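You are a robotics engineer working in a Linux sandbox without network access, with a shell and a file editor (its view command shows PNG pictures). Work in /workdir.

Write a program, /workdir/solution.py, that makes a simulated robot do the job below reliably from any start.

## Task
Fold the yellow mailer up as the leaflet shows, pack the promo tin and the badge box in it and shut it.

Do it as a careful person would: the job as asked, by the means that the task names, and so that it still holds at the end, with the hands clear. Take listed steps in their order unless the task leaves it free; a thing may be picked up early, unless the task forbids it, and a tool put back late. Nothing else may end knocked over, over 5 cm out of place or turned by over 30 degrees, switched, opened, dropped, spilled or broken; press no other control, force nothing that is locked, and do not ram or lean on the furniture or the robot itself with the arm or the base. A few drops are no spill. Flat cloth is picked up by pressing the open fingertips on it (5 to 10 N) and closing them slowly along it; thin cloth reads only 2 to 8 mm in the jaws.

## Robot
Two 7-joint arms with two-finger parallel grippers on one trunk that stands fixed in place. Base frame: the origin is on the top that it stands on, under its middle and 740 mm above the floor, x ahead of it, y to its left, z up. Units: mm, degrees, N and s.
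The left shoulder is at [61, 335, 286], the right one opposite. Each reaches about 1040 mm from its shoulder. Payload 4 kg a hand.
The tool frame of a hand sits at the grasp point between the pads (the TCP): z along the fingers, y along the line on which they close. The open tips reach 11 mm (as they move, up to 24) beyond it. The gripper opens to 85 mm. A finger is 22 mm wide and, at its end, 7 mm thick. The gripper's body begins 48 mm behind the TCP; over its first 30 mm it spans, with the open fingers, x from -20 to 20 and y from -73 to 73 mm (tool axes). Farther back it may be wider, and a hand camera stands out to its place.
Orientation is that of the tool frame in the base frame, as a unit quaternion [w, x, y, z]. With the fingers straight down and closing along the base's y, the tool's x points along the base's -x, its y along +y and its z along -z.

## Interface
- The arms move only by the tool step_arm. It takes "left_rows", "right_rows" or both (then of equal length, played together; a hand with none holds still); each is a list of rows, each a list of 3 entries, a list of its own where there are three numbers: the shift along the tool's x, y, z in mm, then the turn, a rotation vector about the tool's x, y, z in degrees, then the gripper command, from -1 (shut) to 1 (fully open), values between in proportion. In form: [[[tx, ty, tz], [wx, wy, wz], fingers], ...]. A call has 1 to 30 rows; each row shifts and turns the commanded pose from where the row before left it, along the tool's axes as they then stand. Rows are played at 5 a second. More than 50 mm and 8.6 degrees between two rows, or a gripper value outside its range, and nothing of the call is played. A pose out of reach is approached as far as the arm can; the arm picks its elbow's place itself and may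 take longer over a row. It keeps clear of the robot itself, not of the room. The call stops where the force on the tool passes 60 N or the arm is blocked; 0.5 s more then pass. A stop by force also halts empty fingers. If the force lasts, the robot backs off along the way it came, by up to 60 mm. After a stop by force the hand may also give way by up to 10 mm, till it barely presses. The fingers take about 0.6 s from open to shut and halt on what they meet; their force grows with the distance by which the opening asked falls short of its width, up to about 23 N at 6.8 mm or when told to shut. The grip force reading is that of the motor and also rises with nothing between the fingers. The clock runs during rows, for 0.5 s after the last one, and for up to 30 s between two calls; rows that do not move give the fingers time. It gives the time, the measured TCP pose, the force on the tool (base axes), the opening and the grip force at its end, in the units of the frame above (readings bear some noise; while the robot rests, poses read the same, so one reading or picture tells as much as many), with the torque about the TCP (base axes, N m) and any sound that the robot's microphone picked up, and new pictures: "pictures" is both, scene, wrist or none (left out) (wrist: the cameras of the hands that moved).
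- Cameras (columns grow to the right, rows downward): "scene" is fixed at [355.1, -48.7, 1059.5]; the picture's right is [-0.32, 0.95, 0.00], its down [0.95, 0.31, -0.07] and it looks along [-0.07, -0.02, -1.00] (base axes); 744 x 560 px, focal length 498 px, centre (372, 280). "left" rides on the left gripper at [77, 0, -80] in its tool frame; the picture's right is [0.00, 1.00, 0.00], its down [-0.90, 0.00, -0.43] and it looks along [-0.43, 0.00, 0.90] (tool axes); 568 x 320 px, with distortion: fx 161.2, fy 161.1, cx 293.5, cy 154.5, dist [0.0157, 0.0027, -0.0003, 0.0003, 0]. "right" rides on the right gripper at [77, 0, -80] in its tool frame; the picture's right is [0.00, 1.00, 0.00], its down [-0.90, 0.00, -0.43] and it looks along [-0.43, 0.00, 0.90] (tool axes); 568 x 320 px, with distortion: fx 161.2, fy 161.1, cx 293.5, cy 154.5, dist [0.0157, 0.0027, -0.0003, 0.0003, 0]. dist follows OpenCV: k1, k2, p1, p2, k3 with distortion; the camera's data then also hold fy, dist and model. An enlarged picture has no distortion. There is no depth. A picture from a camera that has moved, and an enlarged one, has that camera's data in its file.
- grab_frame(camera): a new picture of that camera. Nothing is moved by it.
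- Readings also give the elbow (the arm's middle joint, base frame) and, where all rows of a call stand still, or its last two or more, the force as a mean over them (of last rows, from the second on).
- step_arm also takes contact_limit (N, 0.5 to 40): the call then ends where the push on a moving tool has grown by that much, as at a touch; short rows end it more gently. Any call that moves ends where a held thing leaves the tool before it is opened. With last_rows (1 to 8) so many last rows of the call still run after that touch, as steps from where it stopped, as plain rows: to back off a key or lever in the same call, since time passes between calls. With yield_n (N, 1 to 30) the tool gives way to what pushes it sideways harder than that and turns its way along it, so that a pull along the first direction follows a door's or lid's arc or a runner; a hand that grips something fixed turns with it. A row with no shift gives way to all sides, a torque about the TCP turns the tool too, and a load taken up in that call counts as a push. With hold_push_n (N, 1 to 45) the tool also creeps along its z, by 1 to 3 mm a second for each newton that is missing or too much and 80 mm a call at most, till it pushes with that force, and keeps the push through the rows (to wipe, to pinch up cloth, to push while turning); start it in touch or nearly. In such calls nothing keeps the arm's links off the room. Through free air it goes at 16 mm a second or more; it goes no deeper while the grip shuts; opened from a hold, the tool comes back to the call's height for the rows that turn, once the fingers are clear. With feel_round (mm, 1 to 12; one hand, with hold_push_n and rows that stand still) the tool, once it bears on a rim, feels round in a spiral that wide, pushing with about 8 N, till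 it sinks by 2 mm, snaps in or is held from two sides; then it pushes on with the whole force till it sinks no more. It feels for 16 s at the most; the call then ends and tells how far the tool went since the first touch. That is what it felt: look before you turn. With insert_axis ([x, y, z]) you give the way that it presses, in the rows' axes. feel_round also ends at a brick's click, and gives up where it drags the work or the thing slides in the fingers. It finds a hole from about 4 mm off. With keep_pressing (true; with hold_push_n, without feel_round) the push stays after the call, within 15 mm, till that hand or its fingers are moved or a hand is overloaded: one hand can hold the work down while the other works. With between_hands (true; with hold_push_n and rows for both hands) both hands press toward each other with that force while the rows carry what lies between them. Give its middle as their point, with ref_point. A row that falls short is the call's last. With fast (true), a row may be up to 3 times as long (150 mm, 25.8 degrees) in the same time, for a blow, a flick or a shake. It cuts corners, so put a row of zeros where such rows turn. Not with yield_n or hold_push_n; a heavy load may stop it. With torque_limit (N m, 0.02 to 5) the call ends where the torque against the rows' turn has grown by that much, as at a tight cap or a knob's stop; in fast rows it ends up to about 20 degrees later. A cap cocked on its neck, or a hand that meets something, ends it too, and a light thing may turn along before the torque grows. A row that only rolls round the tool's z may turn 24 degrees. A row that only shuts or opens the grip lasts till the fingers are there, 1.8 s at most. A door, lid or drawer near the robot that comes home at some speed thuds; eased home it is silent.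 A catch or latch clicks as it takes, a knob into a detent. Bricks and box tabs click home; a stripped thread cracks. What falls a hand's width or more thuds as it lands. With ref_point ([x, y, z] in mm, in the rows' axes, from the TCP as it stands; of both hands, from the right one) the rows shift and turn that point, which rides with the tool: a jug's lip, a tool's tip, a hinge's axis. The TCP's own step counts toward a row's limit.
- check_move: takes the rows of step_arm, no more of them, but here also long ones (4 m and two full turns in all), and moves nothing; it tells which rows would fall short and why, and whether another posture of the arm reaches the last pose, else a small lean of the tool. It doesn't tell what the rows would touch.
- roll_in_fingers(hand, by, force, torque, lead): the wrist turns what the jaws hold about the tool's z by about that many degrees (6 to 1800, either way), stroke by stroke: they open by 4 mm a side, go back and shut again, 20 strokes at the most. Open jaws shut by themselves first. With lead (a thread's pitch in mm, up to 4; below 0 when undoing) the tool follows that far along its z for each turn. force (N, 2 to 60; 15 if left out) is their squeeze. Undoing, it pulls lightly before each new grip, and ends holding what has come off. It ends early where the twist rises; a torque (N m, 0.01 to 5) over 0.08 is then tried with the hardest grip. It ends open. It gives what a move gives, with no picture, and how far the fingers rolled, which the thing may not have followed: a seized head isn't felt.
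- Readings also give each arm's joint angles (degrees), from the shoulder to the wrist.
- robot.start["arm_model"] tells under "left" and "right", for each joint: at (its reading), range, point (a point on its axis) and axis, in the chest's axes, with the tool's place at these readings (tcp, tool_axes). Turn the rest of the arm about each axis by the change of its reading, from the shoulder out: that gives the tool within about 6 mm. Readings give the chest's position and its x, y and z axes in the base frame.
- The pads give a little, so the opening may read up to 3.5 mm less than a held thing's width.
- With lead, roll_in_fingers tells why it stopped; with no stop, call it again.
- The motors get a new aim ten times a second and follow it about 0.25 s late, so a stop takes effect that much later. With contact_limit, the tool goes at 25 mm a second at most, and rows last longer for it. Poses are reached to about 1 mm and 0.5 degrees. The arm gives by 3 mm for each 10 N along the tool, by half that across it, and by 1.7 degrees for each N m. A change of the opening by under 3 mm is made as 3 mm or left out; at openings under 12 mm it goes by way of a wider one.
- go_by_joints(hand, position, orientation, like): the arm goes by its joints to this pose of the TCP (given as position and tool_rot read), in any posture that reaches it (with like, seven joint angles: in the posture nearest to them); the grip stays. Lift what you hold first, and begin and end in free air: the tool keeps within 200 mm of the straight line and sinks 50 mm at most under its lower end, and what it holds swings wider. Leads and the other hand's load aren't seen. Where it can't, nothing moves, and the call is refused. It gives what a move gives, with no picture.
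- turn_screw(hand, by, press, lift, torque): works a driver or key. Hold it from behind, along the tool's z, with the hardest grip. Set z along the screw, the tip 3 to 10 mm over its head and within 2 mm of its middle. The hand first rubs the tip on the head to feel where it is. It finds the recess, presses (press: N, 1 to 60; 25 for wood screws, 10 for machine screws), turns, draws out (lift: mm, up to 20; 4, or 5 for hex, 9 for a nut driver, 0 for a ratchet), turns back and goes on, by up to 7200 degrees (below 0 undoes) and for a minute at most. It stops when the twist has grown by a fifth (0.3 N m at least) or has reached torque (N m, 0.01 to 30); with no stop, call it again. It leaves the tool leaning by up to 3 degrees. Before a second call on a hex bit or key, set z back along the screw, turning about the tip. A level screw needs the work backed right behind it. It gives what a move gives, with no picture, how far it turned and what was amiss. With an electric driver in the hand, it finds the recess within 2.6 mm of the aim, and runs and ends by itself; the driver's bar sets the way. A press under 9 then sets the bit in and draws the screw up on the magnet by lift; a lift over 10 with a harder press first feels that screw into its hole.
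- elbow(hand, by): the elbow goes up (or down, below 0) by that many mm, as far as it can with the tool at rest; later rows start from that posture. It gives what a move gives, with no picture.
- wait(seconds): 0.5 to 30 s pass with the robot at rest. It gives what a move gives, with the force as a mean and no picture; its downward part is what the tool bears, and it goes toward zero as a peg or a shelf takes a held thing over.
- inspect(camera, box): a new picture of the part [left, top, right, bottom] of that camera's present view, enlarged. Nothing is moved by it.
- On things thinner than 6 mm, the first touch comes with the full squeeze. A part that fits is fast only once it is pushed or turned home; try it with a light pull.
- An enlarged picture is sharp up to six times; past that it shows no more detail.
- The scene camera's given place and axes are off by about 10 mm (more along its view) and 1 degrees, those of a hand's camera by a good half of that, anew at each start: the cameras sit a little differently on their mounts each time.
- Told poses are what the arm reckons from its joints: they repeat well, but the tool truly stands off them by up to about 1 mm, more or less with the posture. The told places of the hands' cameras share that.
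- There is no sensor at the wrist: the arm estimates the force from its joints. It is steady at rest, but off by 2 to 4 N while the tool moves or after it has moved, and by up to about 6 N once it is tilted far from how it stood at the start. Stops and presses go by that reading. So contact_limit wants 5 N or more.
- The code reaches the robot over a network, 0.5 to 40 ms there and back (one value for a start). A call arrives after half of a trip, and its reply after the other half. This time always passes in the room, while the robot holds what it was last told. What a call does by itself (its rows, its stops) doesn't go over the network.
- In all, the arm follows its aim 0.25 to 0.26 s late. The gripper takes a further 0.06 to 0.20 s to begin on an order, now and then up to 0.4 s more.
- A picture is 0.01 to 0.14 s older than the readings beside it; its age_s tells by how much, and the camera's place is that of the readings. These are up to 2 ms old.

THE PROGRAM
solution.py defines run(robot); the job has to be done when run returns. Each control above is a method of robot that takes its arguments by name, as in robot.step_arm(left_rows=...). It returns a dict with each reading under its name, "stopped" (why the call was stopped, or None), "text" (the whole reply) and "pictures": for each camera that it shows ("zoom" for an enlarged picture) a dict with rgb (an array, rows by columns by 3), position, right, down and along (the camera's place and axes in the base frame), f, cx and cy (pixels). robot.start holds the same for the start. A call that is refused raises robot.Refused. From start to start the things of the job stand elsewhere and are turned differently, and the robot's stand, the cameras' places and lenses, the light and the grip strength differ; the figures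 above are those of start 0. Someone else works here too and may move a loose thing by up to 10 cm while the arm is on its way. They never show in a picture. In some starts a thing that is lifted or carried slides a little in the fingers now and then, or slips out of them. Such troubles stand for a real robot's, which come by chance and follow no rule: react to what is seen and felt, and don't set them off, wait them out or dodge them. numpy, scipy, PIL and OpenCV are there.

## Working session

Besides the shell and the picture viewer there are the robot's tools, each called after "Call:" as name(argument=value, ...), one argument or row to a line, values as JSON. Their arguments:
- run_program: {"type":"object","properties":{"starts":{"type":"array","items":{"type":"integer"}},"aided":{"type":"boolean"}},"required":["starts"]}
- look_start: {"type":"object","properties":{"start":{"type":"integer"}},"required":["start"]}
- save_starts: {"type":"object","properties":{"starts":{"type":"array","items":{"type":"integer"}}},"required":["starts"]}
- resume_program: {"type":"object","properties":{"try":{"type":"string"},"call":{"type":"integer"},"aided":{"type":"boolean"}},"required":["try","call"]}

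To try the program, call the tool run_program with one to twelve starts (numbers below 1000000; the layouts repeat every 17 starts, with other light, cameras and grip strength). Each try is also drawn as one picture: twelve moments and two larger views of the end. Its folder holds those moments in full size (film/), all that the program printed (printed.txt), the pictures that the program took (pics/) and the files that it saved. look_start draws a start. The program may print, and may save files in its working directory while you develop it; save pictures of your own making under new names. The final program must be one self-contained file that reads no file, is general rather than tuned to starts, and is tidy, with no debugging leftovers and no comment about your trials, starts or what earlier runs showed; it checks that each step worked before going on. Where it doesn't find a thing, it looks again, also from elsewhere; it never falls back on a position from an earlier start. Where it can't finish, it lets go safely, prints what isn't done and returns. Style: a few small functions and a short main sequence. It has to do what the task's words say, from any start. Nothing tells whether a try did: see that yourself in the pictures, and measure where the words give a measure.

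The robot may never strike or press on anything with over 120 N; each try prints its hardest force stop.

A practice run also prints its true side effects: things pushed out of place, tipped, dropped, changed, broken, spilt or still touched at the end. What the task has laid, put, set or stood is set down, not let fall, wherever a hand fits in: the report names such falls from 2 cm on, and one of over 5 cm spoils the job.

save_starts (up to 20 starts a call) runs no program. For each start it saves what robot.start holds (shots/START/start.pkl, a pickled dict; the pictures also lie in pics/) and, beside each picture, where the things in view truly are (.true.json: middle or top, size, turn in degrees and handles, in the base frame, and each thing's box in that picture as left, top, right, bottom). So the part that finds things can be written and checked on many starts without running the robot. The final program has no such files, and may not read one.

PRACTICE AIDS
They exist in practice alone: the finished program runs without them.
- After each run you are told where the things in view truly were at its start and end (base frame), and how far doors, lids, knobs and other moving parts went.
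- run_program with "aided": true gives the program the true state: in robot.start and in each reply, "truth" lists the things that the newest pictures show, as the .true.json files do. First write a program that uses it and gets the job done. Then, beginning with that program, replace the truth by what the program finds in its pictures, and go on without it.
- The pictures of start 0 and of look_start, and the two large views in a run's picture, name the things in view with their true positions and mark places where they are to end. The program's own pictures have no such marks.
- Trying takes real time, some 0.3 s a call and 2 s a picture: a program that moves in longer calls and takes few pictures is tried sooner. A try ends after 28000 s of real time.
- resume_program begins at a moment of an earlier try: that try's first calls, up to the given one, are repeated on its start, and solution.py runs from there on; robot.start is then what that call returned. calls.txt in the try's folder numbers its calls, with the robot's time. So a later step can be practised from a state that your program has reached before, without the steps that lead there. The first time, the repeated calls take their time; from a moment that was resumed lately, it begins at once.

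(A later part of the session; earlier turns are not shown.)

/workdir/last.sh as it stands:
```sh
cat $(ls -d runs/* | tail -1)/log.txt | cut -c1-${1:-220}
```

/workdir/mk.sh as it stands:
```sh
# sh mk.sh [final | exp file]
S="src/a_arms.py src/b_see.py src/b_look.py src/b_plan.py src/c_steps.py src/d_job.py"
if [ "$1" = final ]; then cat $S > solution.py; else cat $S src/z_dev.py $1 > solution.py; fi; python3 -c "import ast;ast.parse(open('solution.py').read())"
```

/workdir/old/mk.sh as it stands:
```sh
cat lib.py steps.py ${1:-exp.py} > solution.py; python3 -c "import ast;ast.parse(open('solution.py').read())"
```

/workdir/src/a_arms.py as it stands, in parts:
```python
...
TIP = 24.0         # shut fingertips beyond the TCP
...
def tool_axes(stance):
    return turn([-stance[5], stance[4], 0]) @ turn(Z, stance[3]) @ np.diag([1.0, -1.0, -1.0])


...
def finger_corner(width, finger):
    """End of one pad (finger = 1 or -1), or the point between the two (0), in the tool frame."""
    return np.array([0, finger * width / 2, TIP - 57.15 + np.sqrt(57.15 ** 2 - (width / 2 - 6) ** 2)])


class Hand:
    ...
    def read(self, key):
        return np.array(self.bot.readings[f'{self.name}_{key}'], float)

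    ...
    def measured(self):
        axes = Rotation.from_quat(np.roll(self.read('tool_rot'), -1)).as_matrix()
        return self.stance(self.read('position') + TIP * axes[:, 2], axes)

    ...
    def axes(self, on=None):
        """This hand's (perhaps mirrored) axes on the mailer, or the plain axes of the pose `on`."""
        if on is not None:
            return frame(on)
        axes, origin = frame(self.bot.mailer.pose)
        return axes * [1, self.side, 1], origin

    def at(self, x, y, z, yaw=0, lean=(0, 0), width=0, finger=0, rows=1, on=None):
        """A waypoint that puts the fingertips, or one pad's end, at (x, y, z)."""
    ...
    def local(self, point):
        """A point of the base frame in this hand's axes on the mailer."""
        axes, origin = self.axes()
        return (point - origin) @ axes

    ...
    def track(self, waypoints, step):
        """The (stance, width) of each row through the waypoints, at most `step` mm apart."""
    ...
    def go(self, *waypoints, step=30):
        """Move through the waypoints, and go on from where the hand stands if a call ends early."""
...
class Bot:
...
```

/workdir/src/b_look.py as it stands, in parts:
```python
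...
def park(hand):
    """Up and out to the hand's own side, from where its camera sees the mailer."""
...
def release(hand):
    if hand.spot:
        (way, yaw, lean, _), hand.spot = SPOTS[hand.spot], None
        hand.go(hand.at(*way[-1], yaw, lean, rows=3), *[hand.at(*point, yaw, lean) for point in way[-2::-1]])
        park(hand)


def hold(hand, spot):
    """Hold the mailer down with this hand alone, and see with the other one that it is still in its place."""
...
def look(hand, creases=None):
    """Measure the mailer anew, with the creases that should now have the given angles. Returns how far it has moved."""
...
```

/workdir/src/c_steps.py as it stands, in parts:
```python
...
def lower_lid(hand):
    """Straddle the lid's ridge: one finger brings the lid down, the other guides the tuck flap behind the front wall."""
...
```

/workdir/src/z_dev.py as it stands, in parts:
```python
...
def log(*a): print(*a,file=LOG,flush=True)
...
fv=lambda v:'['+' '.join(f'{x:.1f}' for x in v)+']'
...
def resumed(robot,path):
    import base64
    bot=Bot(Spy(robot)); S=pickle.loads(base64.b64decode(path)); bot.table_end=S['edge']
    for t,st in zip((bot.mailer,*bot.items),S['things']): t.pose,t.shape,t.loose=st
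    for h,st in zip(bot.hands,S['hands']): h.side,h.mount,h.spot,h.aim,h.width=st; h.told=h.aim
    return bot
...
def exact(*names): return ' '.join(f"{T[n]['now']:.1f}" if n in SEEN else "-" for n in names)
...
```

View /workdir/pics/s.png

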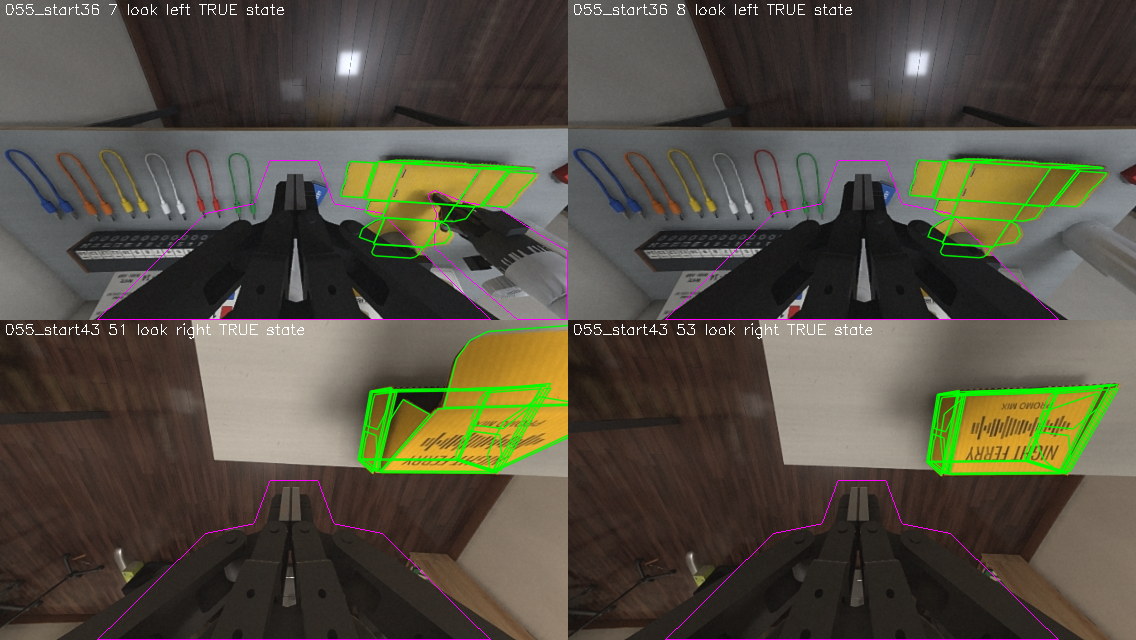

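```bash
cd /workdir && cat > mkexp.sh <<'EOF'
# sh mkexp.sh RUN N : build an experiment (src/exp.py) with S = checkpoint state N of RUN
(echo "S='$(base64 -w0 runs/$1/state$2.pkl)'"; cat src/exp.py) > /tmp/exp_full.py; sh mk.sh /tmp/exp_full.py
EOF
cat > src/exp.py <<'EOF'
def run(robot):
    bot=resumed(robot,S); L,R=bot.hands
    hold(L,'rim')
    _play=Bot.play
    def play(self,hand,track):
        if hand is R and hand.aim[2]<140 and abs(hand.local(hand.aim[:3])[1])<10:
            n=0
            while n<len(track):
                part=track[n:n+3]; d=_play(self,hand,part); n+=d
                st=hand.measured(); ax=tool_axes(st); w=hand.read('width')
                log('   rows',n,'w%.1f/%.1f'%(w,hand.width),'grip',hand.read('finger_force'),'back',fv(hand.local(st[:3]+ax@(finger_corner(w,-hand.side)-TIP*Z))[::2]),'front',fv(hand.local(st[:3]+ax@(finger_corner(w,hand.side)-TIP*Z))[::2]),'F',fv(hand.axes()[0].T@hand.read('wrist_force')),exact('lid','tuck flap','back wall','front wall'))
                if d<len(part): break
            return n
        return _play(self,hand,track)
    Bot.play=play
    lower_lid(R)
    Bot.play=_play
    park(R); release(L)
    R.go(R.at(-20,220,70,0,(0,30))); look(R,{'lid':90,'tuck flap':89}); park(R)
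EOF
sh mkexp.sh 055_start43 334
```

```text
(no output)
```

Call:
resume_program(
  try="055_start43",
  call=334,
  aided=true,
)

```text
start 43: the program ran to its end; ended at 800 s after 45 calls; force stops 0; side effects: none; picture: runs/056_start43/film.png
truly, at the start (base frame, mm): yellow mailer middle [297.0, -85.0, 2.0], turned 108.0 degrees; promo tin middle [273.0, 237.0, 10.0], turned 92.0 degrees; yellow mailer inside top [293.0, -86.0, 3.0], turned 108.0 degrees; badge box middle [195.0, -328.0, 10.0], turned -4.0 degrees; yellow mailer left inner wall middle [356.0, -270.0, 2.0], turned to 0.0 degrees (shut 90.0, open 0.0); yellow mailer right front ear middle [347.0, 53.0, 2.0], turned to -0.0 degrees (shut 90.0, open 0.0); yellow mailer left wall top middle [345.0, -238.0, 2.0], turned to 0.0 degrees (shut 90.0, open 0.0); yellow mailer left front ear middle [417.0, -169.0, 2.0], turned to -0.0 degrees (shut 90.0, open 0.0); yellow mailer left outer wall middle [335.0, -204.0, 2.0], turned to -0.0 degrees (shut 90.0, open 0.0); yellow mailer front wall middle [383.0, -58.0, 2.0], turned to 0.0 degrees (shut 90.0, open 0.0); yellow mailer right outer wall middle [260.0, 34.0, 2.0], turned to -0.0 degrees (shut 90.0, open 0.0); yellow mailer right wall top middle [249.0, 67.0, 2.0], turned to 0.0 degrees (shut 90.0, open 0.0); yellow mailer right inner wall middle [239.0, 100.0, 2.0], turned to 0.0 degrees (shut 90.0, open 0.0); yellow mailer left back ear middle [247.0, -223.0, 2.0], turned to 0.0 degrees (shut 90.0, open 0.0); yellow mailer right back ear middle [177.0, -1.0, 2.0], turned to 0.0 degrees (shut 90.0, open 0.0); yellow mailer left lid wing middle [157.0, -240.0, 2.0], turned to 0.0 degrees (shut 90.0, open 0.0)
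truly, at the end (base frame, mm): yellow mailer middle [335.0, -82.0, 2.0], turned -87.0 degrees; promo tin middle [333.0, -39.0, 13.0], turned -87.0 degrees; yellow mailer inside top [339.0, -82.0, 3.0], turned -87.0 degrees; badge box middle [337.0, -125.0, 13.0], turned 94.0 degrees; yellow mailer left lid wing middle [328.0, -1.0, 79.0], turned to 91.3 degrees (shut 90.0, open 0.0); yellow mailer right lid wing middle [336.0, -163.0, 79.0], turned to 93.3 degrees (shut 90.0, open 0.0); yellow mailer right wall top middle [339.0, -172.0, 64.0], turned to 91.8 degrees (shut 90.0, open 0.0); yellow mailer left wall top middle [331.0, 8.0, 64.0], turned to 93.0 degrees (shut 90.0, open 0.0); yellow mailer right outer wall middle [339.0, -175.0, 33.0], turned to 89.6 degrees (shut 90.0, open 0.0); yellow mailer left outer wall middle [330.0, 11.0, 33.0], turned to 89.6 degrees (shut 90.0, open 0.0); yellow mailer right back ear middle [371.0, -170.0, 31.0], turned to 89.5 degrees (shut 90.0, open 0.0); yellow mailer right inner wall middle [339.0, -168.0, 33.0], turned to 87.6 degrees (shut 90.0, open 0.0); yellow mailer left inner wall middle [331.0, 4.0, 33.0], turned to 86.4 degrees (shut 90.0, open 0.0); yellow mailer lid middle [346.0, -81.0, 97.0], turned to 54.1 degrees (shut 90.0, open 0.0); yellow mailer tuck flap middle [271.0, -85.0, 125.0], turned to 46.2 degrees (shut 90.0, open 0.0); yellow mailer back wall middle [393.0, -79.0, 33.0], turned to 90.9 degrees (shut 90.0, open 0.0)
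truly, parts that move: yellow mailer left inner wall turns from 90 (shut) to 0 (open) degrees: 0 at the start, 0 to 106.4 on the way, 86.4 at the end; yellow mailer right front ear turns from 90 (shut) to 0 (open) degrees: -0 at the start, -0 to 171.3 on the way, 89.5 at the end; yellow mailer left wall top turns from 90 (shut) to 0 (open) degrees: 0 at the start, -0.4 to 94 on the way, 93 at the end; yellow mailer left front ear turns from 90 (shut) to 0 (open) degrees: -0 at the start, -0 to 171.8 on the way, 89.5 at the end; yellow mailer left outer wall turns from 90 (shut) to 0 (open) degrees: -0 at the start, -0.1 to 105.2 on the way, 89.6 at the end; yellow mailer front wall turns from 90 (shut) to 0 (open) degrees: 0 at the start, 0 to 112.9 on the way, 90.7 at the end; yellow mailer right outer wall turns from 90 (shut) to 0 (open) degrees: -0 at the start, -0.1 to 105.2 on the way, 89.6 at the end; yellow mailer right wall top turns from 90 (shut) to 0 (open) degrees: 0 at the start, 0 to 94 on the way, 91.8 at the end
```

```bash
cd /workdir && sh last.sh 150 | tail -42
```

```text
== #8 shot0 mailer q0.89 err[-0.4 -0.6 0.5] llw94 rlw95 lid-3 tf42/54
#10 lower_lid+13 R[-29.7 -1.4 152.4] F[0.1 1.4 1.4] w85.1 (21)   
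#11 lower_lid+14 R[54.7 -1.7 137.5] F[-1.8 -0.4 5.5] w85.1 (21)  lid=45 
   rows 3 w66.4/66.1 grip 0.6 back [10.1 129.6] front [72.3 153.0] F [-1.0 -0.9 2.1] 45.5 53.4 91.2 90.2
   rows 6 w70.0/69.3 grip 1.0 back [4.4 125.3] front [73.2 138.1] F [-1.6 1.1 0.9] 44.8 53.3 91.2 90.2
   rows 9 w70.0/69.4 grip 1.0 back [0.3 119.8] front [70.0 126.6] F [0.4 -0.6 3.7] 45.7 64.1 91.2 90.2
   rows 12 w66.4/67.2 grip 1.0 back [-5.2 112.6] front [61.1 114.6] F [1.4 1.0 4.4] 46.8 80.4 91.2 90.2
   rows 15 w66.4/65.2 grip 1.1 back [-12.8 105.3] front [53.6 104.3] F [2.7 1.8 2.1] 47.9 96.2 91.2 90.2
   rows 18 w59.9/59.6 grip 1.8 back [-9.9 102.9] front [49.5 95.2] F [1.0 0.6 3.6] 50.6 105.8 91.2 90.2
   rows 21 w55.6/59.2 grip 9.3 back [-5.3 96.6] front [48.6 82.7] F [-2.3 1.0 3.0] 57.6 111.2 91.2 90.2
   rows 24 w59.9/58.1 grip 4.5 back [-4.2 94.3] front [53.7 78.9] F [0.4 1.3 5.9] 60.2 104.7 91.2 90.1
   ! t757.0 stopped in row 3 (right hand): the held thing left the tool; the commanded pose is now the measured one 
   rows 26 w58.9/57.9 grip 2.7 back [-3.5 94.7] front [54.4 83.8] F [-0.1 1.1 3.9] 60.3 101.4 91.2 89.2
   rows 3 w62.8/57.9 grip 12.2 back [-6.8 94.3] front [54.8 81.8] F [4.6 1.9 23.1] 61.2 101.0 90.4 90.1
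#21 lower_lid+15 R[22.8 -1.8 82.2] F[4.6 1.9 23.1] w62.8 (16)  lid=61 tf=101 
   rows 3 w75.6/75.0 grip 1.6 back [-1.6 83.1] front [73.9 79.7] F [-3.3 2.0 3.2] 70.9 60.2 - 90.0
   rows 6 w75.6/75.0 grip 1.3 back [11.2 79.0] front [86.8 79.4] F [-2.1 0.5 2.8] 77.7 58.6 - 90.0
   rows 9 w75.6/75.0 grip 0.9 back [22.6 73.5] front [98.2 73.9] F [-3.2 0.8 1.3] 83.2 58.4 - 90.0
   rows 12 w76.9/75.0 grip 3.9 back [23.8 69.4] front [100.7 69.2] F [-0.7 2.0 10.1] 86.1 47.5 - 90.2
#25 lower_lid+18 R[62.3 0.0 59.2] F[-0.7 2.0 10.1] w76.9 (16)  lid=86 tf=48 
   rows 2 w77.2/75.0 grip 4.4 back [22.8 68.7] front [100.0 68.1] F [-1.8 3.1 13.7] 86.3 45.5 - 90.3
   rows 2 w77.6/75.0 grip 4.9 back [22.3 68.4] front [99.9 67.7] F [-2.5 2.6 13.7] 86.4 44.6 - 90.4
   rows 2 w77.9/75.0 grip 5.9 back [22.2 68.1] front [100.1 67.4] F [-2.9 2.7 14.6] 86.4 44.1 - 90.5
   rows 2 w77.9/75.0 grip 5.8 back [21.8 67.8] front [99.7 66.7] F [-2.9 1.6 13.9] 86.6 43.3 - 90.6
   rows 2 w78.5/75.0 grip 7.1 back [21.5 67.7] front [100.0 66.5] F [-3.1 1.1 15.1] 86.6 43.3 - 90.7
   rows 2 w78.5/75.0 grip 7.1 back [21.2 67.5] front [99.7 66.3] F [-3.8 2.0 14.7] 86.7 43.3 - 90.9
   rows 2 w78.5/75.0 grip 7.0 back [21.1 67.4] front [99.6 66.2] F [-4.0 2.0 14.7] 86.7 43.3 - 91.0
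   rows 2 w78.8/75.0 grip 8.3 back [20.4 66.9] front [99.2 65.5] F [-3.5 3.0 14.1] 86.8 43.2 - 91.1
   rows 2 w79.2/75.0 grip 8.2 back [19.9 66.6] front [99.1 65.0] F [-3.6 4.1 15.2] 86.9 42.9 - 91.2
#34 lower_lid+19 R[59.3 -0.8 54.9] F[-3.6 4.1 15.2] w79.2 (16) bear True tf=43 
   rows 3 w76.9/75.0 grip 3.4 back [23.8 68.0] front [100.7 67.4] F [-0.8 -0.6 6.9] 86.9 42.1 - 91.2
   rows 5 w76.0/75.0 grip 1.7 back [24.7 68.7] front [100.7 69.1] F [-1.5 0.7 4.0] 86.6 45.9 - 91.1
#36 lower_lid+20 R[62.8 0.3 59.1] F[-1.5 0.7 4.0] w76.0 (16)  tf=46 
   rows 3 w75.2/75.0 grip 0.2 back [25.8 135.8] front [101.0 136.2] F [-1.0 0.7 -2.2] 54.2 46.2 91.2 91.0
   rows 4 w75.2/75.0 grip 0.0 back [25.6 159.1] front [100.8 159.5] F [0.1 -0.2 -3.0] 54.2 46.2 91.2 90.9
#38 lower_lid+21 R[63.3 0.2 149.8] F[0.1 -0.2 -3.0] w75.2 (16)  lid=54 
#40 park+3 R[-20.4 220.2 197.0] F[0.1 0.7 1.7] (16)   J[-34, 13, -47, 114, 10, 60, 166]
#41 release+3 L[5.2 169.2 121.7] F[-2.2 0.2 -2.5]    
#42 park+3 L[-20.5 219.3 199.9] F[-0.7 -0.5 -0.4]    
#43 run+18 R[-20.2 220.1 66.9] F[0.9 0.3 0.9]    J[-64, 51, -61, 123, 22, 39, 175]
== #44 shot1 mailer q0.71 err[-0.2 0.3 -1.2] llw96/91 rlw95 lid56 tf46
#45 park+3 R[-21.3 220.2 197.4] F[-0.5 0.8 -1.1]   M[-0,0,2|1|0] 
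```

```bash
cd /workdir && ls && wc -l src/*.py && cat mk.sh mkexp.sh && cat src/a_arms.py
```

```text
blank.npy
brief.sh
ex.sh
exp.py
geo.py
hand.py
iss.sh
kin.py
last.sh
lib.py
log.txt
mk.sh
mkexp.sh
mont.py
old
ov.py
pics
rect.py
runs
sheet.py
shots
solution.py
src
start0
steps.py
steps_v1.py
top.py
vt.py
vt2.py
vt3.py
vt4.py
vt5.py
  260 src/a_arms.py
  142 src/b_look.py
   37 src/b_plan.py
  235 src/b_see.py
  328 src/c_steps.py
  197 src/d_job.py
   19 src/exp.py
  102 src/z_dev.py
 1320 total
# sh mk.sh [final | exp file]
S="src/a_arms.py src/b_see.py src/b_look.py src/b_plan.py src/c_steps.py src/d_job.py"
if [ "$1" = final ]; then cat $S > solution.py; else cat $S src/z_dev.py $1 > solution.py; fi; python3 -c "import ast;ast.parse(open('solution.py').read())"
# sh mkexp.sh RUN N : build an experiment (src/exp.py) with S = checkpoint state N of RUN
(echo "S='$(base64 -w0 runs/$1/state$2.pkl)'"; cat src/exp.py) > /tmp/exp_full.py; sh mk.sh /tmp/exp_full.py
"""Fold the yellow mailer, pack the promo tin and the badge box in it, and shut it.

Places on the mailer are given in its own frame: the origin is under the middle of its floor, x points from the
lid to the front wall, z up. Each step is written for a hand on the +y side; the other hand mirrors it.
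"""
import copy
import re

import cv2
import numpy as np
from scipy.optimize import least_squares
from scipy.spatial.transform import Rotation

X, Y, Z = np.eye(3)
TIP = 24.0         # shut fingertips beyond the TCP
WRIST = 333.5      # wrist joint behind the shut fingertips
UPPER_ARM = 420.0
BASE = (0, 0, 0)   # the robot's own frame, as a pose


class Trouble(Exception):
    """A step could not be done."""


def sind(a):
    return np.sin(np.radians(a))


def cosd(a):
    return np.cos(np.radians(a))


def bearing(vector):
    return np.degrees(np.arctan2(vector[1], vector[0]))


def off_heading(heading, other, period=360):
    return (heading - other + period / 2) % period - period / 2


def turn(axis, degrees=1):
    return Rotation.from_rotvec(np.multiply(axis, degrees), degrees=True).as_matrix()


def frame(pose):
    """Axes and origin of a thing that stands at pose = (x, y, heading)."""
    return turn(Z, pose[2]), np.array([pose[0], pose[1], 0.0])


# ---------------------------------------------------------------- hands
# A hand's stance is (fingertip x, y, z, heading of its camera side, lean of the wrist toward x, toward y).

def tool_axes(stance):
    return turn([-stance[5], stance[4], 0]) @ turn(Z, stance[3]) @ np.diag([1.0, -1.0, -1.0])


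def shank(lean):
    """Direction from the fingertips to the wrist."""
    return turn([-lean[1], lean[0], 0]) @ Z


def finger_corner(width, finger):
    """End of one pad (finger = 1 or -1), or the point between the two (0), in the tool frame."""
    return np.array([0, finger * width / 2, TIP - 57.15 + np.sqrt(57.15 ** 2 - (width / 2 - 6) ** 2)])


class Hand:
    def __init__(self, bot, name, sign):
        self.bot, self.name, self.sign = bot, name, sign
        self.side = sign  # the side of the mailer's frame that this hand works on
        self.shoulder = np.array([61, 335 * sign, 286.0])
        self.width = 85 if self.read('width') > 80 else self.read('width') * (self.read('width') > 6)
        self.aim = self.told = self.measured()
        self.mount = np.zeros(6)  # how far its camera sits off the told place
        self.spot = None  # where it holds the mailer down
        self.load, self.trail = None, []  # the item that it carries, and its way since the grasp

    def read(self, key):
        return np.array(self.bot.readings[f'{self.name}_{key}'], float)

    def view(self):
        picture = self.bot.robot.grab_frame(camera=self.name)['pictures'][self.name]
        view = View(picture, self.mount, self.read('width'))
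        view.hide(self.bot.other(self).bulk())
        return view

    def bulk(self):
        """Rings of points round the gripper, from its fingertips to the wrist."""
        stance, gap = self.measured(), self.read('width') / 2
        sections = ((0, 0, 14, gap + 12), (50, 0, 24, gap + 36), (95, 25, 75, 75), (150, 25, 75, 65), (WRIST, 0, 55, 55))
        rings = [[(ahead + x * cosd(a), y * sind(a), -back) for a in range(0, 360, 30)] for back, ahead, x, y in sections]
        return stance[:3] + rings @ tool_axes(stance).T

    def unwrap(self, heading):
        """The same heading within the range of the wrist."""
        return off_heading(heading, -62 * self.sign) - 62 * self.sign

    def stance(self, tip, axes):
        up = -axes[:, 2]
        lean = up[:2] * np.degrees(np.arccos(np.clip(up[2], -1, 1))) / max(np.hypot(*up[:2]), 1e-9)
        ahead = turn([lean[1], -lean[0], 0]) @ axes[:, 0]
        return np.array([*tip, self.unwrap(bearing(ahead)), *lean])

    def measured(self):
        axes = Rotation.from_quat(np.roll(self.read('tool_rot'), -1)).as_matrix()
        return self.stance(self.read('position') + TIP * axes[:, 2], axes)

    def reachable(self, stance):
        """The stance, leaning away from the shoulder where the arm would fold too far or throw its elbow back."""
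        stance = stance.copy()
        while True:
            gap = self.wrist(stance)
            if np.linalg.norm(gap) > 258 and np.linalg.norm(gap - UPPER_ARM * Z) > 360:
                return stance
            stance[4:] += 0.5 * gap[:2] / np.hypot(*gap[:2])

    def wrist(self, stance):
        """The wrist's place, from the shoulder."""
        return stance[:3] + WRIST * shank(stance[4:]) - self.shoulder

    def axes(self, on=None):
        """This hand's (perhaps mirrored) axes on the mailer, or the plain axes of the pose `on`."""
        if on is not None:
            return frame(on)
        axes, origin = frame(self.bot.mailer.pose)
        return axes * [1, self.side, 1], origin

    def at(self, x, y, z, yaw=0, lean=(0, 0), width=0, finger=0, rows=1, on=None):
        """A waypoint that puts the fingertips, or one pad's end, at (x, y, z)."""
        axes, origin = self.axes(on)
        ahead = axes @ [cosd(yaw), sind(yaw), 0]
        heading = self.unwrap(bearing(ahead))
        stance = np.array([*(origin + axes @ [x, y, z]), heading, *(axes[:2, :2] @ lean)])
        stance[:3] += tool_axes(stance) @ (TIP * Z - finger_corner(width, finger * np.linalg.det(axes)))
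        return stance, width, rows

    def by(self, dx=0, dy=0, dz=0, width=None, rows=1):
        """A waypoint that is shifted from the present aim."""
        shift = self.axes()[0] @ [dx, dy, dz]
        return self.aim + [*shift, 0, 0, 0], self.width if width is None else width, rows

    def up_to(self, z):
        return self.by(dz=max(0, z - self.aim[2]))

    def local(self, point):
        """A point of the base frame in this hand's axes on the mailer."""
        axes, origin = self.axes()
        return (point - origin) @ axes

    def aimed(self, finger):
        """Where a pad's end is told to be, on the mailer."""
        corner = finger_corner(self.width, finger * self.side) - TIP * Z
        return self.local(self.aim[:3] + tool_axes(self.aim) @ corner)

    def track(self, waypoints, step):
        """The (stance, width) of each row through the waypoints, at most `step` mm apart."""
        track, last = [], self.aim
        for stance, width, rows in waypoints:
            while True:
                way = [self.reachable(between) for between in np.linspace(last, stance, rows + 1)]
                strides = np.linalg.norm(np.diff(way, axis=0).reshape(-1, 2, 3), axis=2) / [step, 6]
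                if strides.max() < 1.001:
                    break
                rows = int(np.ceil(rows * strides.max() - 0.001))
            track += [(between, width) for between in way[1:]]
            last = stance
        return track

    def go(self, *waypoints, step=30):
        """Move through the waypoints, and go on from where the hand stands if a call ends early."""
        track, setbacks = self.track(waypoints, step), 0
        self.trail += [stance for stance, _ in track]
        while track:
            done = self.bot.play(self, track[:30])
            if done == len(track[:30]):
                track = track[done:]
            elif (setbacks := setbacks + 1) < 6:
                track = self.track([(*row, 1) for row in track[done:]], step)
            else:
                raise Trouble(f'the {self.name} hand does not get on')

    def rows(self, track):
        """The rows of step_arm that follow a list of (stance, width)."""
        rows = []
        for stance, width in track:
            old, new = tool_axes(self.told), tool_axes(stance)
            shift = old.T @ (stance[:3] - TIP * new[:, 2] - self.told[:3] + TIP * old[:, 2])
            twist = Rotation.from_matrix(old.T @ new).as_rotvec(degrees=True)
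            rows.append([shift.tolist(), twist.tolist(), min(1.0, width / 42.5 - 1)])
            self.aim = self.told = stance
            self.width = width
        return rows

    def bear(self, direction, force, give=0.3, most=25):
        """Feel along the direction till the push has grown by `force`; False if nothing is met within `most` mm."""
        direction, start, gone = np.array(direction, float), self.read('wrist_force'), 0
        while True:
            felt = self.axes()[0].T @ (self.read('wrist_force') - start)
            push = -felt @ direction
            if push > force - max(1, 0.08 * force):
                return True
            if gone >= most:
                return False
            advance = min(max((force - push) * give, 0.6), most - gone + 0.01)
            sideways = (felt + push * direction) * [0.3, 0.3, 0] * (push > 5)
            self.go(self.by(*(advance * direction + sideways), rows=2), step=4)
            gone += advance

    def press(self, force):
        if not self.bear(-Z, force, most=25 + 0.5 * force):
            raise Trouble(f'the {self.name} hand found nothing to press on')

    def home(self):
        """Go to a posture from which the wrist can turn both ways."""
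        stance = self.at(420, 260 * self.sign, 250, on=BASE)[0]
        orientation = np.roll(Rotation.from_matrix(tool_axes(stance)).as_quat(), 1)
        self.bot.readings.update(self.bot.robot.go_by_joints(
            hand=self.name, position=(stance[:3] + TIP * Z).tolist(), orientation=orientation.tolist(),
            like=[0, 20, -20, 88, 8, 75, -20]))
        self.aim = self.told = self.measured()


class Bot:
    def __init__(self, robot):
        self.robot, self.readings = robot, dict(robot.start)
        self.hands = [Hand(self, 'left', 1), Hand(self, 'right', -1)]
        self.mailer, self.items = Mailer(), things_to_pack()
        self.table_end, self.first_sight = None, []
        self.clicks = self.retries = 0

    def other(self, hand):
        return self.hands[hand is self.hands[0]]

    def play(self, hand, track):
        """Play one call and return the number of rows that are done.

        A stop resets both arms' commands to where they stand, so the other hand renews its press in the next call.
        """
        rows, other = {hand.name + '_rows': hand.rows(track)}, self.other(hand)
        if other.told is not other.aim:
            rows[other.name + '_rows'] = other.rows([(other.aim, other.width)] * len(track))
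        try:
            reply = self.robot.step_arm(**rows)
        except self.robot.Refused as refusal:
            reply = dict(text='', stopped=str(refusal))
        self.readings.update(reply)
        self.clicks += reply['text'].count('click')
        short = re.search(r'out of reach.*?row (\d+)', reply['text'])
        if not reply['stopped'] and not short:
            return len(track)
        hand.aim = hand.told = hand.measured()
        if not reply['stopped']:
            self.readings.update(self.robot.elbow(hand=hand.name, by=-60 if hand.read('elbow')[2] > 350 else 80))
            return int(short[1]) - 1
        other.told = other.measured()
        if 'held thing left' in reply['stopped']:
            done = int(re.search(r'row (\d+)', reply['stopped'])[1]) - 1
            if track[done][1] > 0:  # the open fingers only brushed the card
                return done
        raise Trouble(f'the {hand.name} hand was {reply["stopped"]}')
```

```bash
cd /workdir && cat src/c_steps.py
```

```text
# ---------------------------------------------------------------- folding

def wall_point(end, angle, along, inward=0, y=0):
    """A point on the front (end = 1) or back (-1) wall's plane, and that wall's inward normal."""
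    normal = np.array([-end * sind(angle), 0, cosd(angle)])
    return np.array([end * (59 + along * cosd(angle)), y, 1.5 + along * sind(angle)]) + inward * normal, normal


def under_edge(edge, normal, lean, radius, depth, lowest):
    """Fingertip place at which the finger's shank bears from outside on a panel's edge."""
    up = shank(lean)
    slant = -up @ normal
    tip = edge - normal * (radius / np.sqrt(1 - min(slant, 0) ** 2) + max(0, depth * slant)) - depth * up
    return tip + up * max(0, lowest - tip[2]) / up[2]


def catch_edge(hand, hinge, outward, reach, force, **pose):
    """Press a pad against the edge of a panel that lies flat. Returns the pad's aim as seen from the hinge."""
    place = hinge + reach * outward
    hand.go(*[hand.at(*place[:2], z, rows=rows, **pose) for z, rows in ((120, 1), (15, 1), (3, 3))])
    hand.bear(-Z, 4, most=5.5)
    hand.bear(-outward, force, give=0.45)
    return hand.aimed(pose['finger']) - hinge


def fold_front_wall(hand):
    """Lift the wall's edge by friction, get a finger under it, and fold it well past upright."""
    hinge, pose = np.array([59, 25, 1.5]), dict(yaw=90, width=30, finger=1)
    arm = catch_edge(hand, hinge, X, 69, 18 + 1.5 * hand.bot.retries, lean=(8, 0), **pose)
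    hand.go(*[hand.at(*(hinge + turn(-Y, a) @ arm), lean=(8, 0), **pose) for a in range(4, 49, 4)], step=5)
    hand.go(hand.by(dx=30, dz=10), hand.at(132, 25, 4, lean=(30, 0), **pose))

    def at(angle):
        return hand.at(*under_edge(*wall_point(1, angle, 62, y=25), (30, 0), 1.5, 15, 5), lean=(30, 0), **pose)
    hand.go(*map(at, [*range(5, 121, 5), 120]), step=8)
    hand.go(*map(at, range(115, 49, -10)), step=12)
    hand.go(hand.by(dx=20, dz=20))


def drag(hand, route):
    """Take the front wall and draw the mailer over the table through the poses of the route."""
    mailer = hand.bot.mailer

    def at(angle, width=0, rows=1):
        return hand.at(*wall_point(1, angle, 36, y=-35)[0], 90, (90 - angle, 0), width, rows=rows)
    hand.go(hand.at(120, -35, 130, 90, (28, 0), 40), hand.at(100, -35, 80, 90, (28, 0), 40), at(62, 40))
    hand.go(at(62, rows=5))
    if hand.read('width') < 1:
        raise Trouble('the fingers missed the front wall')
    hand.go(at(70), at(80), at(90), step=5)
    way = []
    for mailer.pose in route:
        way.append(at(90))
    hand.go(*way, step=12)
    hand.go(*[hand.at(59 + 2.2 * k, -35, 37.5, 90, width=2.4 * k + 2) for k in range(1, 11)])
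    hand.go(hand.by(width=40, rows=2), hand.by(dz=130, width=40))


def fold_back_wall(hand):
    """Lift the tuck flap where it overhangs the table; the stiff lid takes the back wall along."""
    hand.go(hand.at(-100, 220, 200), hand.at(-254, 120, 60, 0, (0, 60)), hand.at(-254, 110, -16, 0, (0, 65)))

    def at(angle):
        lean = (-35 * max(angle, 0) / 116, 65 - 25 * max(angle, 0) / 116)
        return hand.at(*under_edge(*wall_point(-1, angle, 195, y=77), lean, 11, 28, -99), 0, lean)
    hand.go(at(-2), step=10)
    hand.go(*map(at, [*range(4, 113, 4), 112]), step=15)
    hand.go(*map(at, range(105, 34, -10)), step=20)
    hand.go(hand.by(dy=100))


def fold_ear(hand, end):
    """Sweep the ear round from behind till it nearly lies on its wall; it springs back to a right angle."""
    def at(x, y, z, lean):
        return hand.at(end * x, y, z, 0, (10 * (end < 0), lean))
    sweep = [(122, 128, 5, 20), (100, 128, 14, 20), (75, 128, 21, 18), (55, 122, 26, 14), (48, 108, 28, 10),
             (45, 90, 33, 8), (47, 72, 35, 5), (53, 57, 31, 5), (59, 51, 26, 5)]
    hand.go(at(122, 175, 80, 20), at(122, 170, 8, 20), at(*sweep[0]))
    hand.go(*[at(*point) for point in sweep[1:]], step=8)
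    hand.go(at(*sweep[-3]), at(45, 100, 50, 8), at(45, 125, 100, 10), step=15)


def raise_side(hand):
    """Curl the inner wall up by friction, get a finger under it close to its crease, and fold the outer wall up."""
    def at(y, z, lean, width=44):
        return hand.at(0, y, z, 0, (0, lean), width, -1)

    def arc(angle):
        return at(93 + 90 * cosd(angle), 1.5 + 90 * sind(angle), np.interp(angle, [45, 114], [45, 20]))
    hinge = np.array([0, 160, 1.5])
    arm = catch_edge(hand, hinge, Y, 71, 8 + 1.5 * hand.bot.retries, lean=(0, 8), width=30, finger=-1)
    hand.go(*[at(*(hinge + turn(X, a) @ arm)[1:], max(8, a / 2 - 7), 30) for a in range(4, 61, 4)], step=5)
    hand.go(hand.by(dy=35, dz=15), at(250, 40, 35), at(238, 8, 37))
    hand.go(at(200, 7.5, 42), at(189, 11, 45), *map(arc, range(10, 115, 4)), step=8)
    hand.go(*map(arc, range(102, 51, -10)), step=20)
    hand.go(hand.by(dy=50, dz=55))


def brace_walls(helper, hand):
    """Stand the front and back walls up and leave `hand` holding both, a fingertip on each of its ears."""
    def grip(x, z, width, rows=1):
        return helper.at(x, 50, z, 90, (0, 12), width, rows=rows)
    helper.go(grip(80, 170, 64), grip(80, 33, 64))
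    helper.go(*[grip(59 + 21 * k, 33, 8 + 56 * k) for k in np.linspace(1, 0, 9)], grip(59, 31, 0, 4), step=6)
    if helper.read('width') < 1:
        raise Trouble('the fingers missed the front wall')
    start = hand.bot.mailer.shape['back wall']

    def at(angle, sink, y=93):
        return hand.at(*(wall_point(-1, angle, 52.6, 44, y)[0] - sink * Z), 90, (5, 10), 18, -1)
    hand.spot = None
    hand.go(hand.up_to(130))
    hand.go(at(start, -55), at(start, -20), at(start, -6))
    height = hand.aim[2]
    hand.press(12)
    sink = height - hand.aim[2] - 6
    hand.go(*[at(a, np.interp(a, [start, 60, 90], [sink, 4, 1.5]), np.interp(a, [start, 90], [93, 90]))
              for a in np.linspace(start + 3, 88, 17)], step=4)
    hand.go(hand.at(-2.5, 90, 48, 90, (5, 10), 18, rows=4), step=3)
    hand.press(12)
    helper.go(helper.by(width=24, rows=4), helper.by(dz=140, width=24))
    park(helper)
    height = hand.measured()[2]  # give a little: walls that lean in would be in the way of the side wall's top
    for dz, limit in ((1.5, 3.5), (-1, 2)):
        for _ in range(12):
            if (hand.measured()[2] - height - limit) * dz < 0:
                hand.go(hand.by(dz=dz, rows=2))


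def crease_top(hand):
    """Stand the outer wall up and break the crease along its top."""
    def at(y, z, lean):
        return hand.at(8, y, z, 0, (3, lean))
    hand.go(at(215, 170, 28), at(200, 58, 28), at(165, 58, 28))
    hand.go(at(137, 77, 20), at(112, 85, 12), at(89, 82, 5), at(82, 79, 0), at(79, 74, 0), at(77, 69, 0), step=6)
    hand.go(at(76, 63, 0), at(76, 59, 0), at(76, 75, 0), step=6)
    hand.go(at(90, 90, 5), at(130, 95, 15), at(180, 90, 20), step=12)


def roll_side(hand):
    """Roll the inner wall in with one finger, pinch it to the outer wall, and draw its tabs down into the slots."""
    def at(y, z, width, lean, rows=2):
        return hand.at(8, y, z, 0, (3, lean), width, 1, rows)
    hand.go(at(178, 82, 70, 20, 4), step=12)
    hand.go(*[at(*point) for point in (
        (150, 88, 70, 20), (120, 98, 70, 16), (90, 100, 72, 14), (62, 93, 74, 14), (48, 81, 76, 15), (43, 69, 76, 15),
        (41, 60, 62, 14), (41, 48, 57, 8), (45, 36, 52, 3), (51, 25, 46, 0), (59, 18, 38, 0), (66, 16, 30, 0),
        (74, 16, 21, 0), (80, 16, 15, 0), (85, 16, 10, 0))], step=6)
    hand.go(hand.at(8, 89.7, 16, 0, (3, 0), rows=6))
    hand.go(hand.by(dz=-19), step=2)
    hand.go(hand.at(8, 89.7, 14, 0, (3, 0), 18, rows=4), *[hand.at(8, 99, z, 0, (3, 0), 50, -1, 4) for z in (25, 95)])


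def seat_tabs(hand, clicks):
    """Press on the wall's top, and over each tab as long as fewer than `clicks` have been heard."""
    for x in (6, 31, -31):
        hand.go(hand.up_to(85), hand.at(x, 89, 90, 0, (3, 0), rows=4), hand.at(x, 89, 72, 0, (3, 0), rows=2))
        hand.press(35)
        hand.spot = 'wall top'
        if hand.bot.clicks >= clicks:
            return


# ---------------------------------------------------------------- packing

STEEPEST = 24  # leaning more than this toward its camera, a hand does not fit into the tray


def grasp_height(lean):
    return 1 + 11 * sind(lean)


def holding(hand, pose, height, lean, width=0, roll=0, rows=1):
    """The waypoint for a grasp of an item at that pose and height, rolled about its length."""
    axes, origin = frame(pose)
    axes = axes @ turn(X, roll * hand.side)
    tip = origin + height * Z + grasp_height(lean) * axes[:, 2]
    return hand.stance(tip, axes @ tool_axes([0, 0, 0, 0, lean, 0])), width, rows


def choose_grasp(hand, item):
    """The heading, and the lean along the item, that keep the wrist off the shoulder and the camera off the tray."""
    def cost(grasp):
        heading, lean = grasp
        stance = holding(hand, (*item.pose[:2], heading), 0, lean)[0]
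        wrist, (x, y, _) = hand.wrist(stance), hand.local(stance[:3] + tool_axes(stance) @ [77, 0, -104])
        cramped = max(0, abs(np.linalg.norm(wrist) - 480) - 218)
        in_the_way = abs(x) < 110 and abs(y) < 130 + 40 * (x < 0)
        twist = abs(off_heading(heading, bearing(wrist)))
        return lean + twist / 10 + 4 * cramped + 100 * (lean > STEEPEST) + 300 * in_the_way
    return min(((item.pose[2] + flip, lean) for flip in (0, 180) for lean in range(12, 41, 4)), key=cost)


def pick(hand, item):
    """Come down on the item, looking at it on the way, and lift it. Returns the hand's lean."""
    def at(height, width=80, rows=1):
        item.pose[2] = heading + off_heading(item.pose[2], heading, 180)
        return holding(hand, item.pose, height, lean, width, rows=rows)
    for _ in range(6):
        heading, lean = choose_grasp(hand, item)
        hand.go(hand.up_to(110), at(170), at(100))
        if look_at(hand, item) < 15:
            hand.go(at(35))
            if look_at(hand, item) < 5:
                break
    else:
        raise Trouble(f'the {item.name} does not stay put')
    hand.go(at(25), at(0, rows=3), at(0, item.size[1] + 12, 3), at(0, 0, 4))
    if abs(hand.read('width') - item.size[1]) > 5:
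        raise Trouble(f'the fingers missed the {item.name}')
    hand.load, hand.trail = item, [at(1)[0]]
    hand.go(at(18, 0), step=9)
    return lean


def open_and_rise(hand):
    hand.load = None
    hand.go(hand.by(width=80, rows=4), hand.by(dz=110, width=80))


def turn_outward(hand, lean):
    """Set the item down again with its length turned away from the shoulder, so that it can be taken more upright."""
    item, start = hand.load, hand.load.pose
    change = np.clip(off_heading(bearing(start - hand.shoulder), start[2]), -50, 50) * Z
    hand.go(*[holding(hand, start + k * change, 18, lean) for k in (0.33, 0.67, 1)])
    hand.go(holding(hand, start + change, 1, lean), step=6)
    item.pose = start + change
    open_and_rise(hand)


def on_mailer(hand, x, y, yaw=0):
    return hand.at(x, y, 0, yaw)[0][[0, 1, 3]]


def carry(hand, lean):
    """Bring the item low over the table to the side of the tray; the camera swings round clear of the lid."""
    start = np.array([*hand.load.pose[:2], hand.unwrap(hand.load.pose[2])])
    beside, near = on_mailer(hand, 45, 255, -90), on_mailer(hand, 25, 190)
    hand.go(*[holding(hand, start + (beside - start) * np.minimum(1, [2 * k, 2 * k, k]), 25, lean)
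              for k in np.linspace(0, 1, 11)[1:]],
            *[holding(hand, beside + (near - beside) * k, 25 + 8 * k, lean, roll=18 * k)
              for k in np.linspace(0, 1, 6)[1:]], step=20)


def grasp_offset(hand, lean):
    """How far the carried item's middle is ahead of the grasp. It has to lie level in the fingers still."""
    item, stance, view = copy.deepcopy(hand.load), hand.measured(), hand.view()
    axes = tool_axes(stance) @ tool_axes([0, 0, 0, 0, lean, 0]).T
    view.eye, view.axes = (view.eye - stance[:3]) @ axes + grasp_height(lean) * Z, axes.T @ view.axes
    item.pose, item.loose = np.zeros(3), set(item.shape)
    if fit(item, [view]) < 0.5 or abs(item.pose[0]) > 15 or max(map(abs, item.shape.values())) > 7:
        raise Trouble(f'the {item.name} has shifted in the fingers')
    return item.pose[0]


def put_in(hand, lean, ahead):
    """Set the item down by the side wall, inner edge first: upright, the open hand would not fit there."""
    def at(y, height, width=0, roll=18, rows=1, x=-2):
        return holding(hand, on_mailer(hand, x - ahead, y), height, lean, width, roll, rows)
    item, half = hand.load, hand.load.size[1] / 2
    y, low, wide = 69 - half, 3.5 + half * sind(18), 2 * half + 12
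    hand.go(at(160, 82, x=0), at(y - 5, 82, x=0), at(y - 4, 70), at(y, 30), at(y, low, rows=4), step=20)
    hand.go(at(y, low, wide, rows=5))
    hand.load, item.pose = None, on_mailer(hand, -2, y)
    hand.go(at(y - 23, 82, wide, rows=6), at(30, 130, wide, 0, x=30))


def put_back(hand):
    """Take the item back along its way and set it down, or note where it has slipped out."""
    item, hand.load = hand.load, None
    if hand.read('width') > item.size[1] - 8:
        reached = np.linalg.norm(hand.trail - hand.aim, axis=1).argmin()
        hand.go(*[(stance, 0, 1) for stance in hand.trail[reached::-1]])
        open_and_rise(hand)
    else:
        item.pose = hand.aim[[0, 1, 3]]
        hand.go((hand.aim + [*(shank(hand.aim[4:]) * max(0, 110 - hand.aim[2])), 0, 0, 0], 0, 1))


# ---------------------------------------------------------------- shutting

def fold_tuck(hand):
    """Grip the tuck flap from the side and roll it forward over its crease."""
    def at(angle, y=50, width=0, rows=1):
        return hand.at(-59 + 42 * sind(angle), y, 179.5 + 42 * cosd(angle), angle - 90, (0, 90), width, rows=rows)
    start = max(0, hand.bot.mailer.shape['tuck flap'])
    hand.go(hand.at(0, 240, 220, -90, width=30), at(start, 170, 30), at(start, 50, 30), at(start, rows=5))
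    hand.go(*map(at, [*np.arange(start + 5, 116, 5), *range(110, 59, -5)]))
    hand.go(at(60, width=24, rows=4), at(60, 160, 24))


def fold_wing(hand):
    """Sweep the wing round from behind, then pinch it onto the lid; it springs back to a right angle."""
    def at(x, y, width=0, rows=1):
        return hand.at(x, y, 122, -90, (0, 80), width, -1, rows)
    hand.go(at(-20, 200), at(-78, 185), at(-78, 120))
    hand.go(*[at(*point) for point in ((-62, 118), (-45, 115), (-30, 107), (-21, 95), (-18, 78), (-22, 63), (-31, 52))], step=8)
    hand.go(at(-20, 75), at(-20, 120))
    pinch = [at(*point, 2) for point in ((-24, 115, 50), (-24, 85, 48), (-27, 68, 40), (-34, 55, 32), (-44, 47, 20),
                                         (-50, 44, 12), (-56, 44, 5))]
    hand.go(*pinch, pinch[-1], step=8)
    hand.go(*pinch[-3::-1], at(-24, 170, 50), step=15)


def lower_lid(hand):
    """Straddle the lid's ridge: one finger brings the lid down, the other guides the tuck flap behind the front wall."""
    def on_panel(hinge, angle, along, off=1.5):
        return hinge + [along * sind(angle) - off * cosd(angle), along * cosd(angle) + off * sind(angle)]

    def at(point, width=85, lean=0, rows=1):
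        return hand.at(point[0], 0, point[1], 90, (lean, 0), width, -1, rows)

    def straddle(lid, along, tuck, down):
        back = on_panel(hinge, lid, along)
        span = on_panel(on_panel(hinge, lid, 115, 0), lid + tuck, down) - back
        return at(back, np.hypot(*span), np.degrees(np.arctan2(-span[1], span[0])), 2)
    hinge = np.array([-59, 64.5])
    hand.go(hand.at(40, 220, 260, 90, width=85), at((-74, 260)), at((-74, 165)))
    hand.go(*[at(on_panel(hinge, a, 100 - a / 6), 85, -max(0, a - 15) * 0.75) for a in range(0, 49, 4)], step=10)
    hand.go(*[straddle(*pose) for pose in (
        (48, 92, 35, 45), (48, 88, 50, 45), (48, 80, 65, 45), (48, 72, 80, 45), (48, 64, 95, 45), (49, 58, 105, 45),
        (50, 58, 113, 45), (55, 58, 113, 45), (60, 58, 113, 44), (64, 58, 112, 42), (68, 58, 110, 35), (73, 58, 106, 26))], step=5)
    hand.go(*[at(on_panel(hinge, a, along), 75, 0, 2) for a, along in ((76, 65), (82, 80), (87, 85), (90, 85))], step=5)
    hand.press(6)
    hand.go(hand.by(dz=10), step=2)
    hand.go(hand.up_to(150))
```

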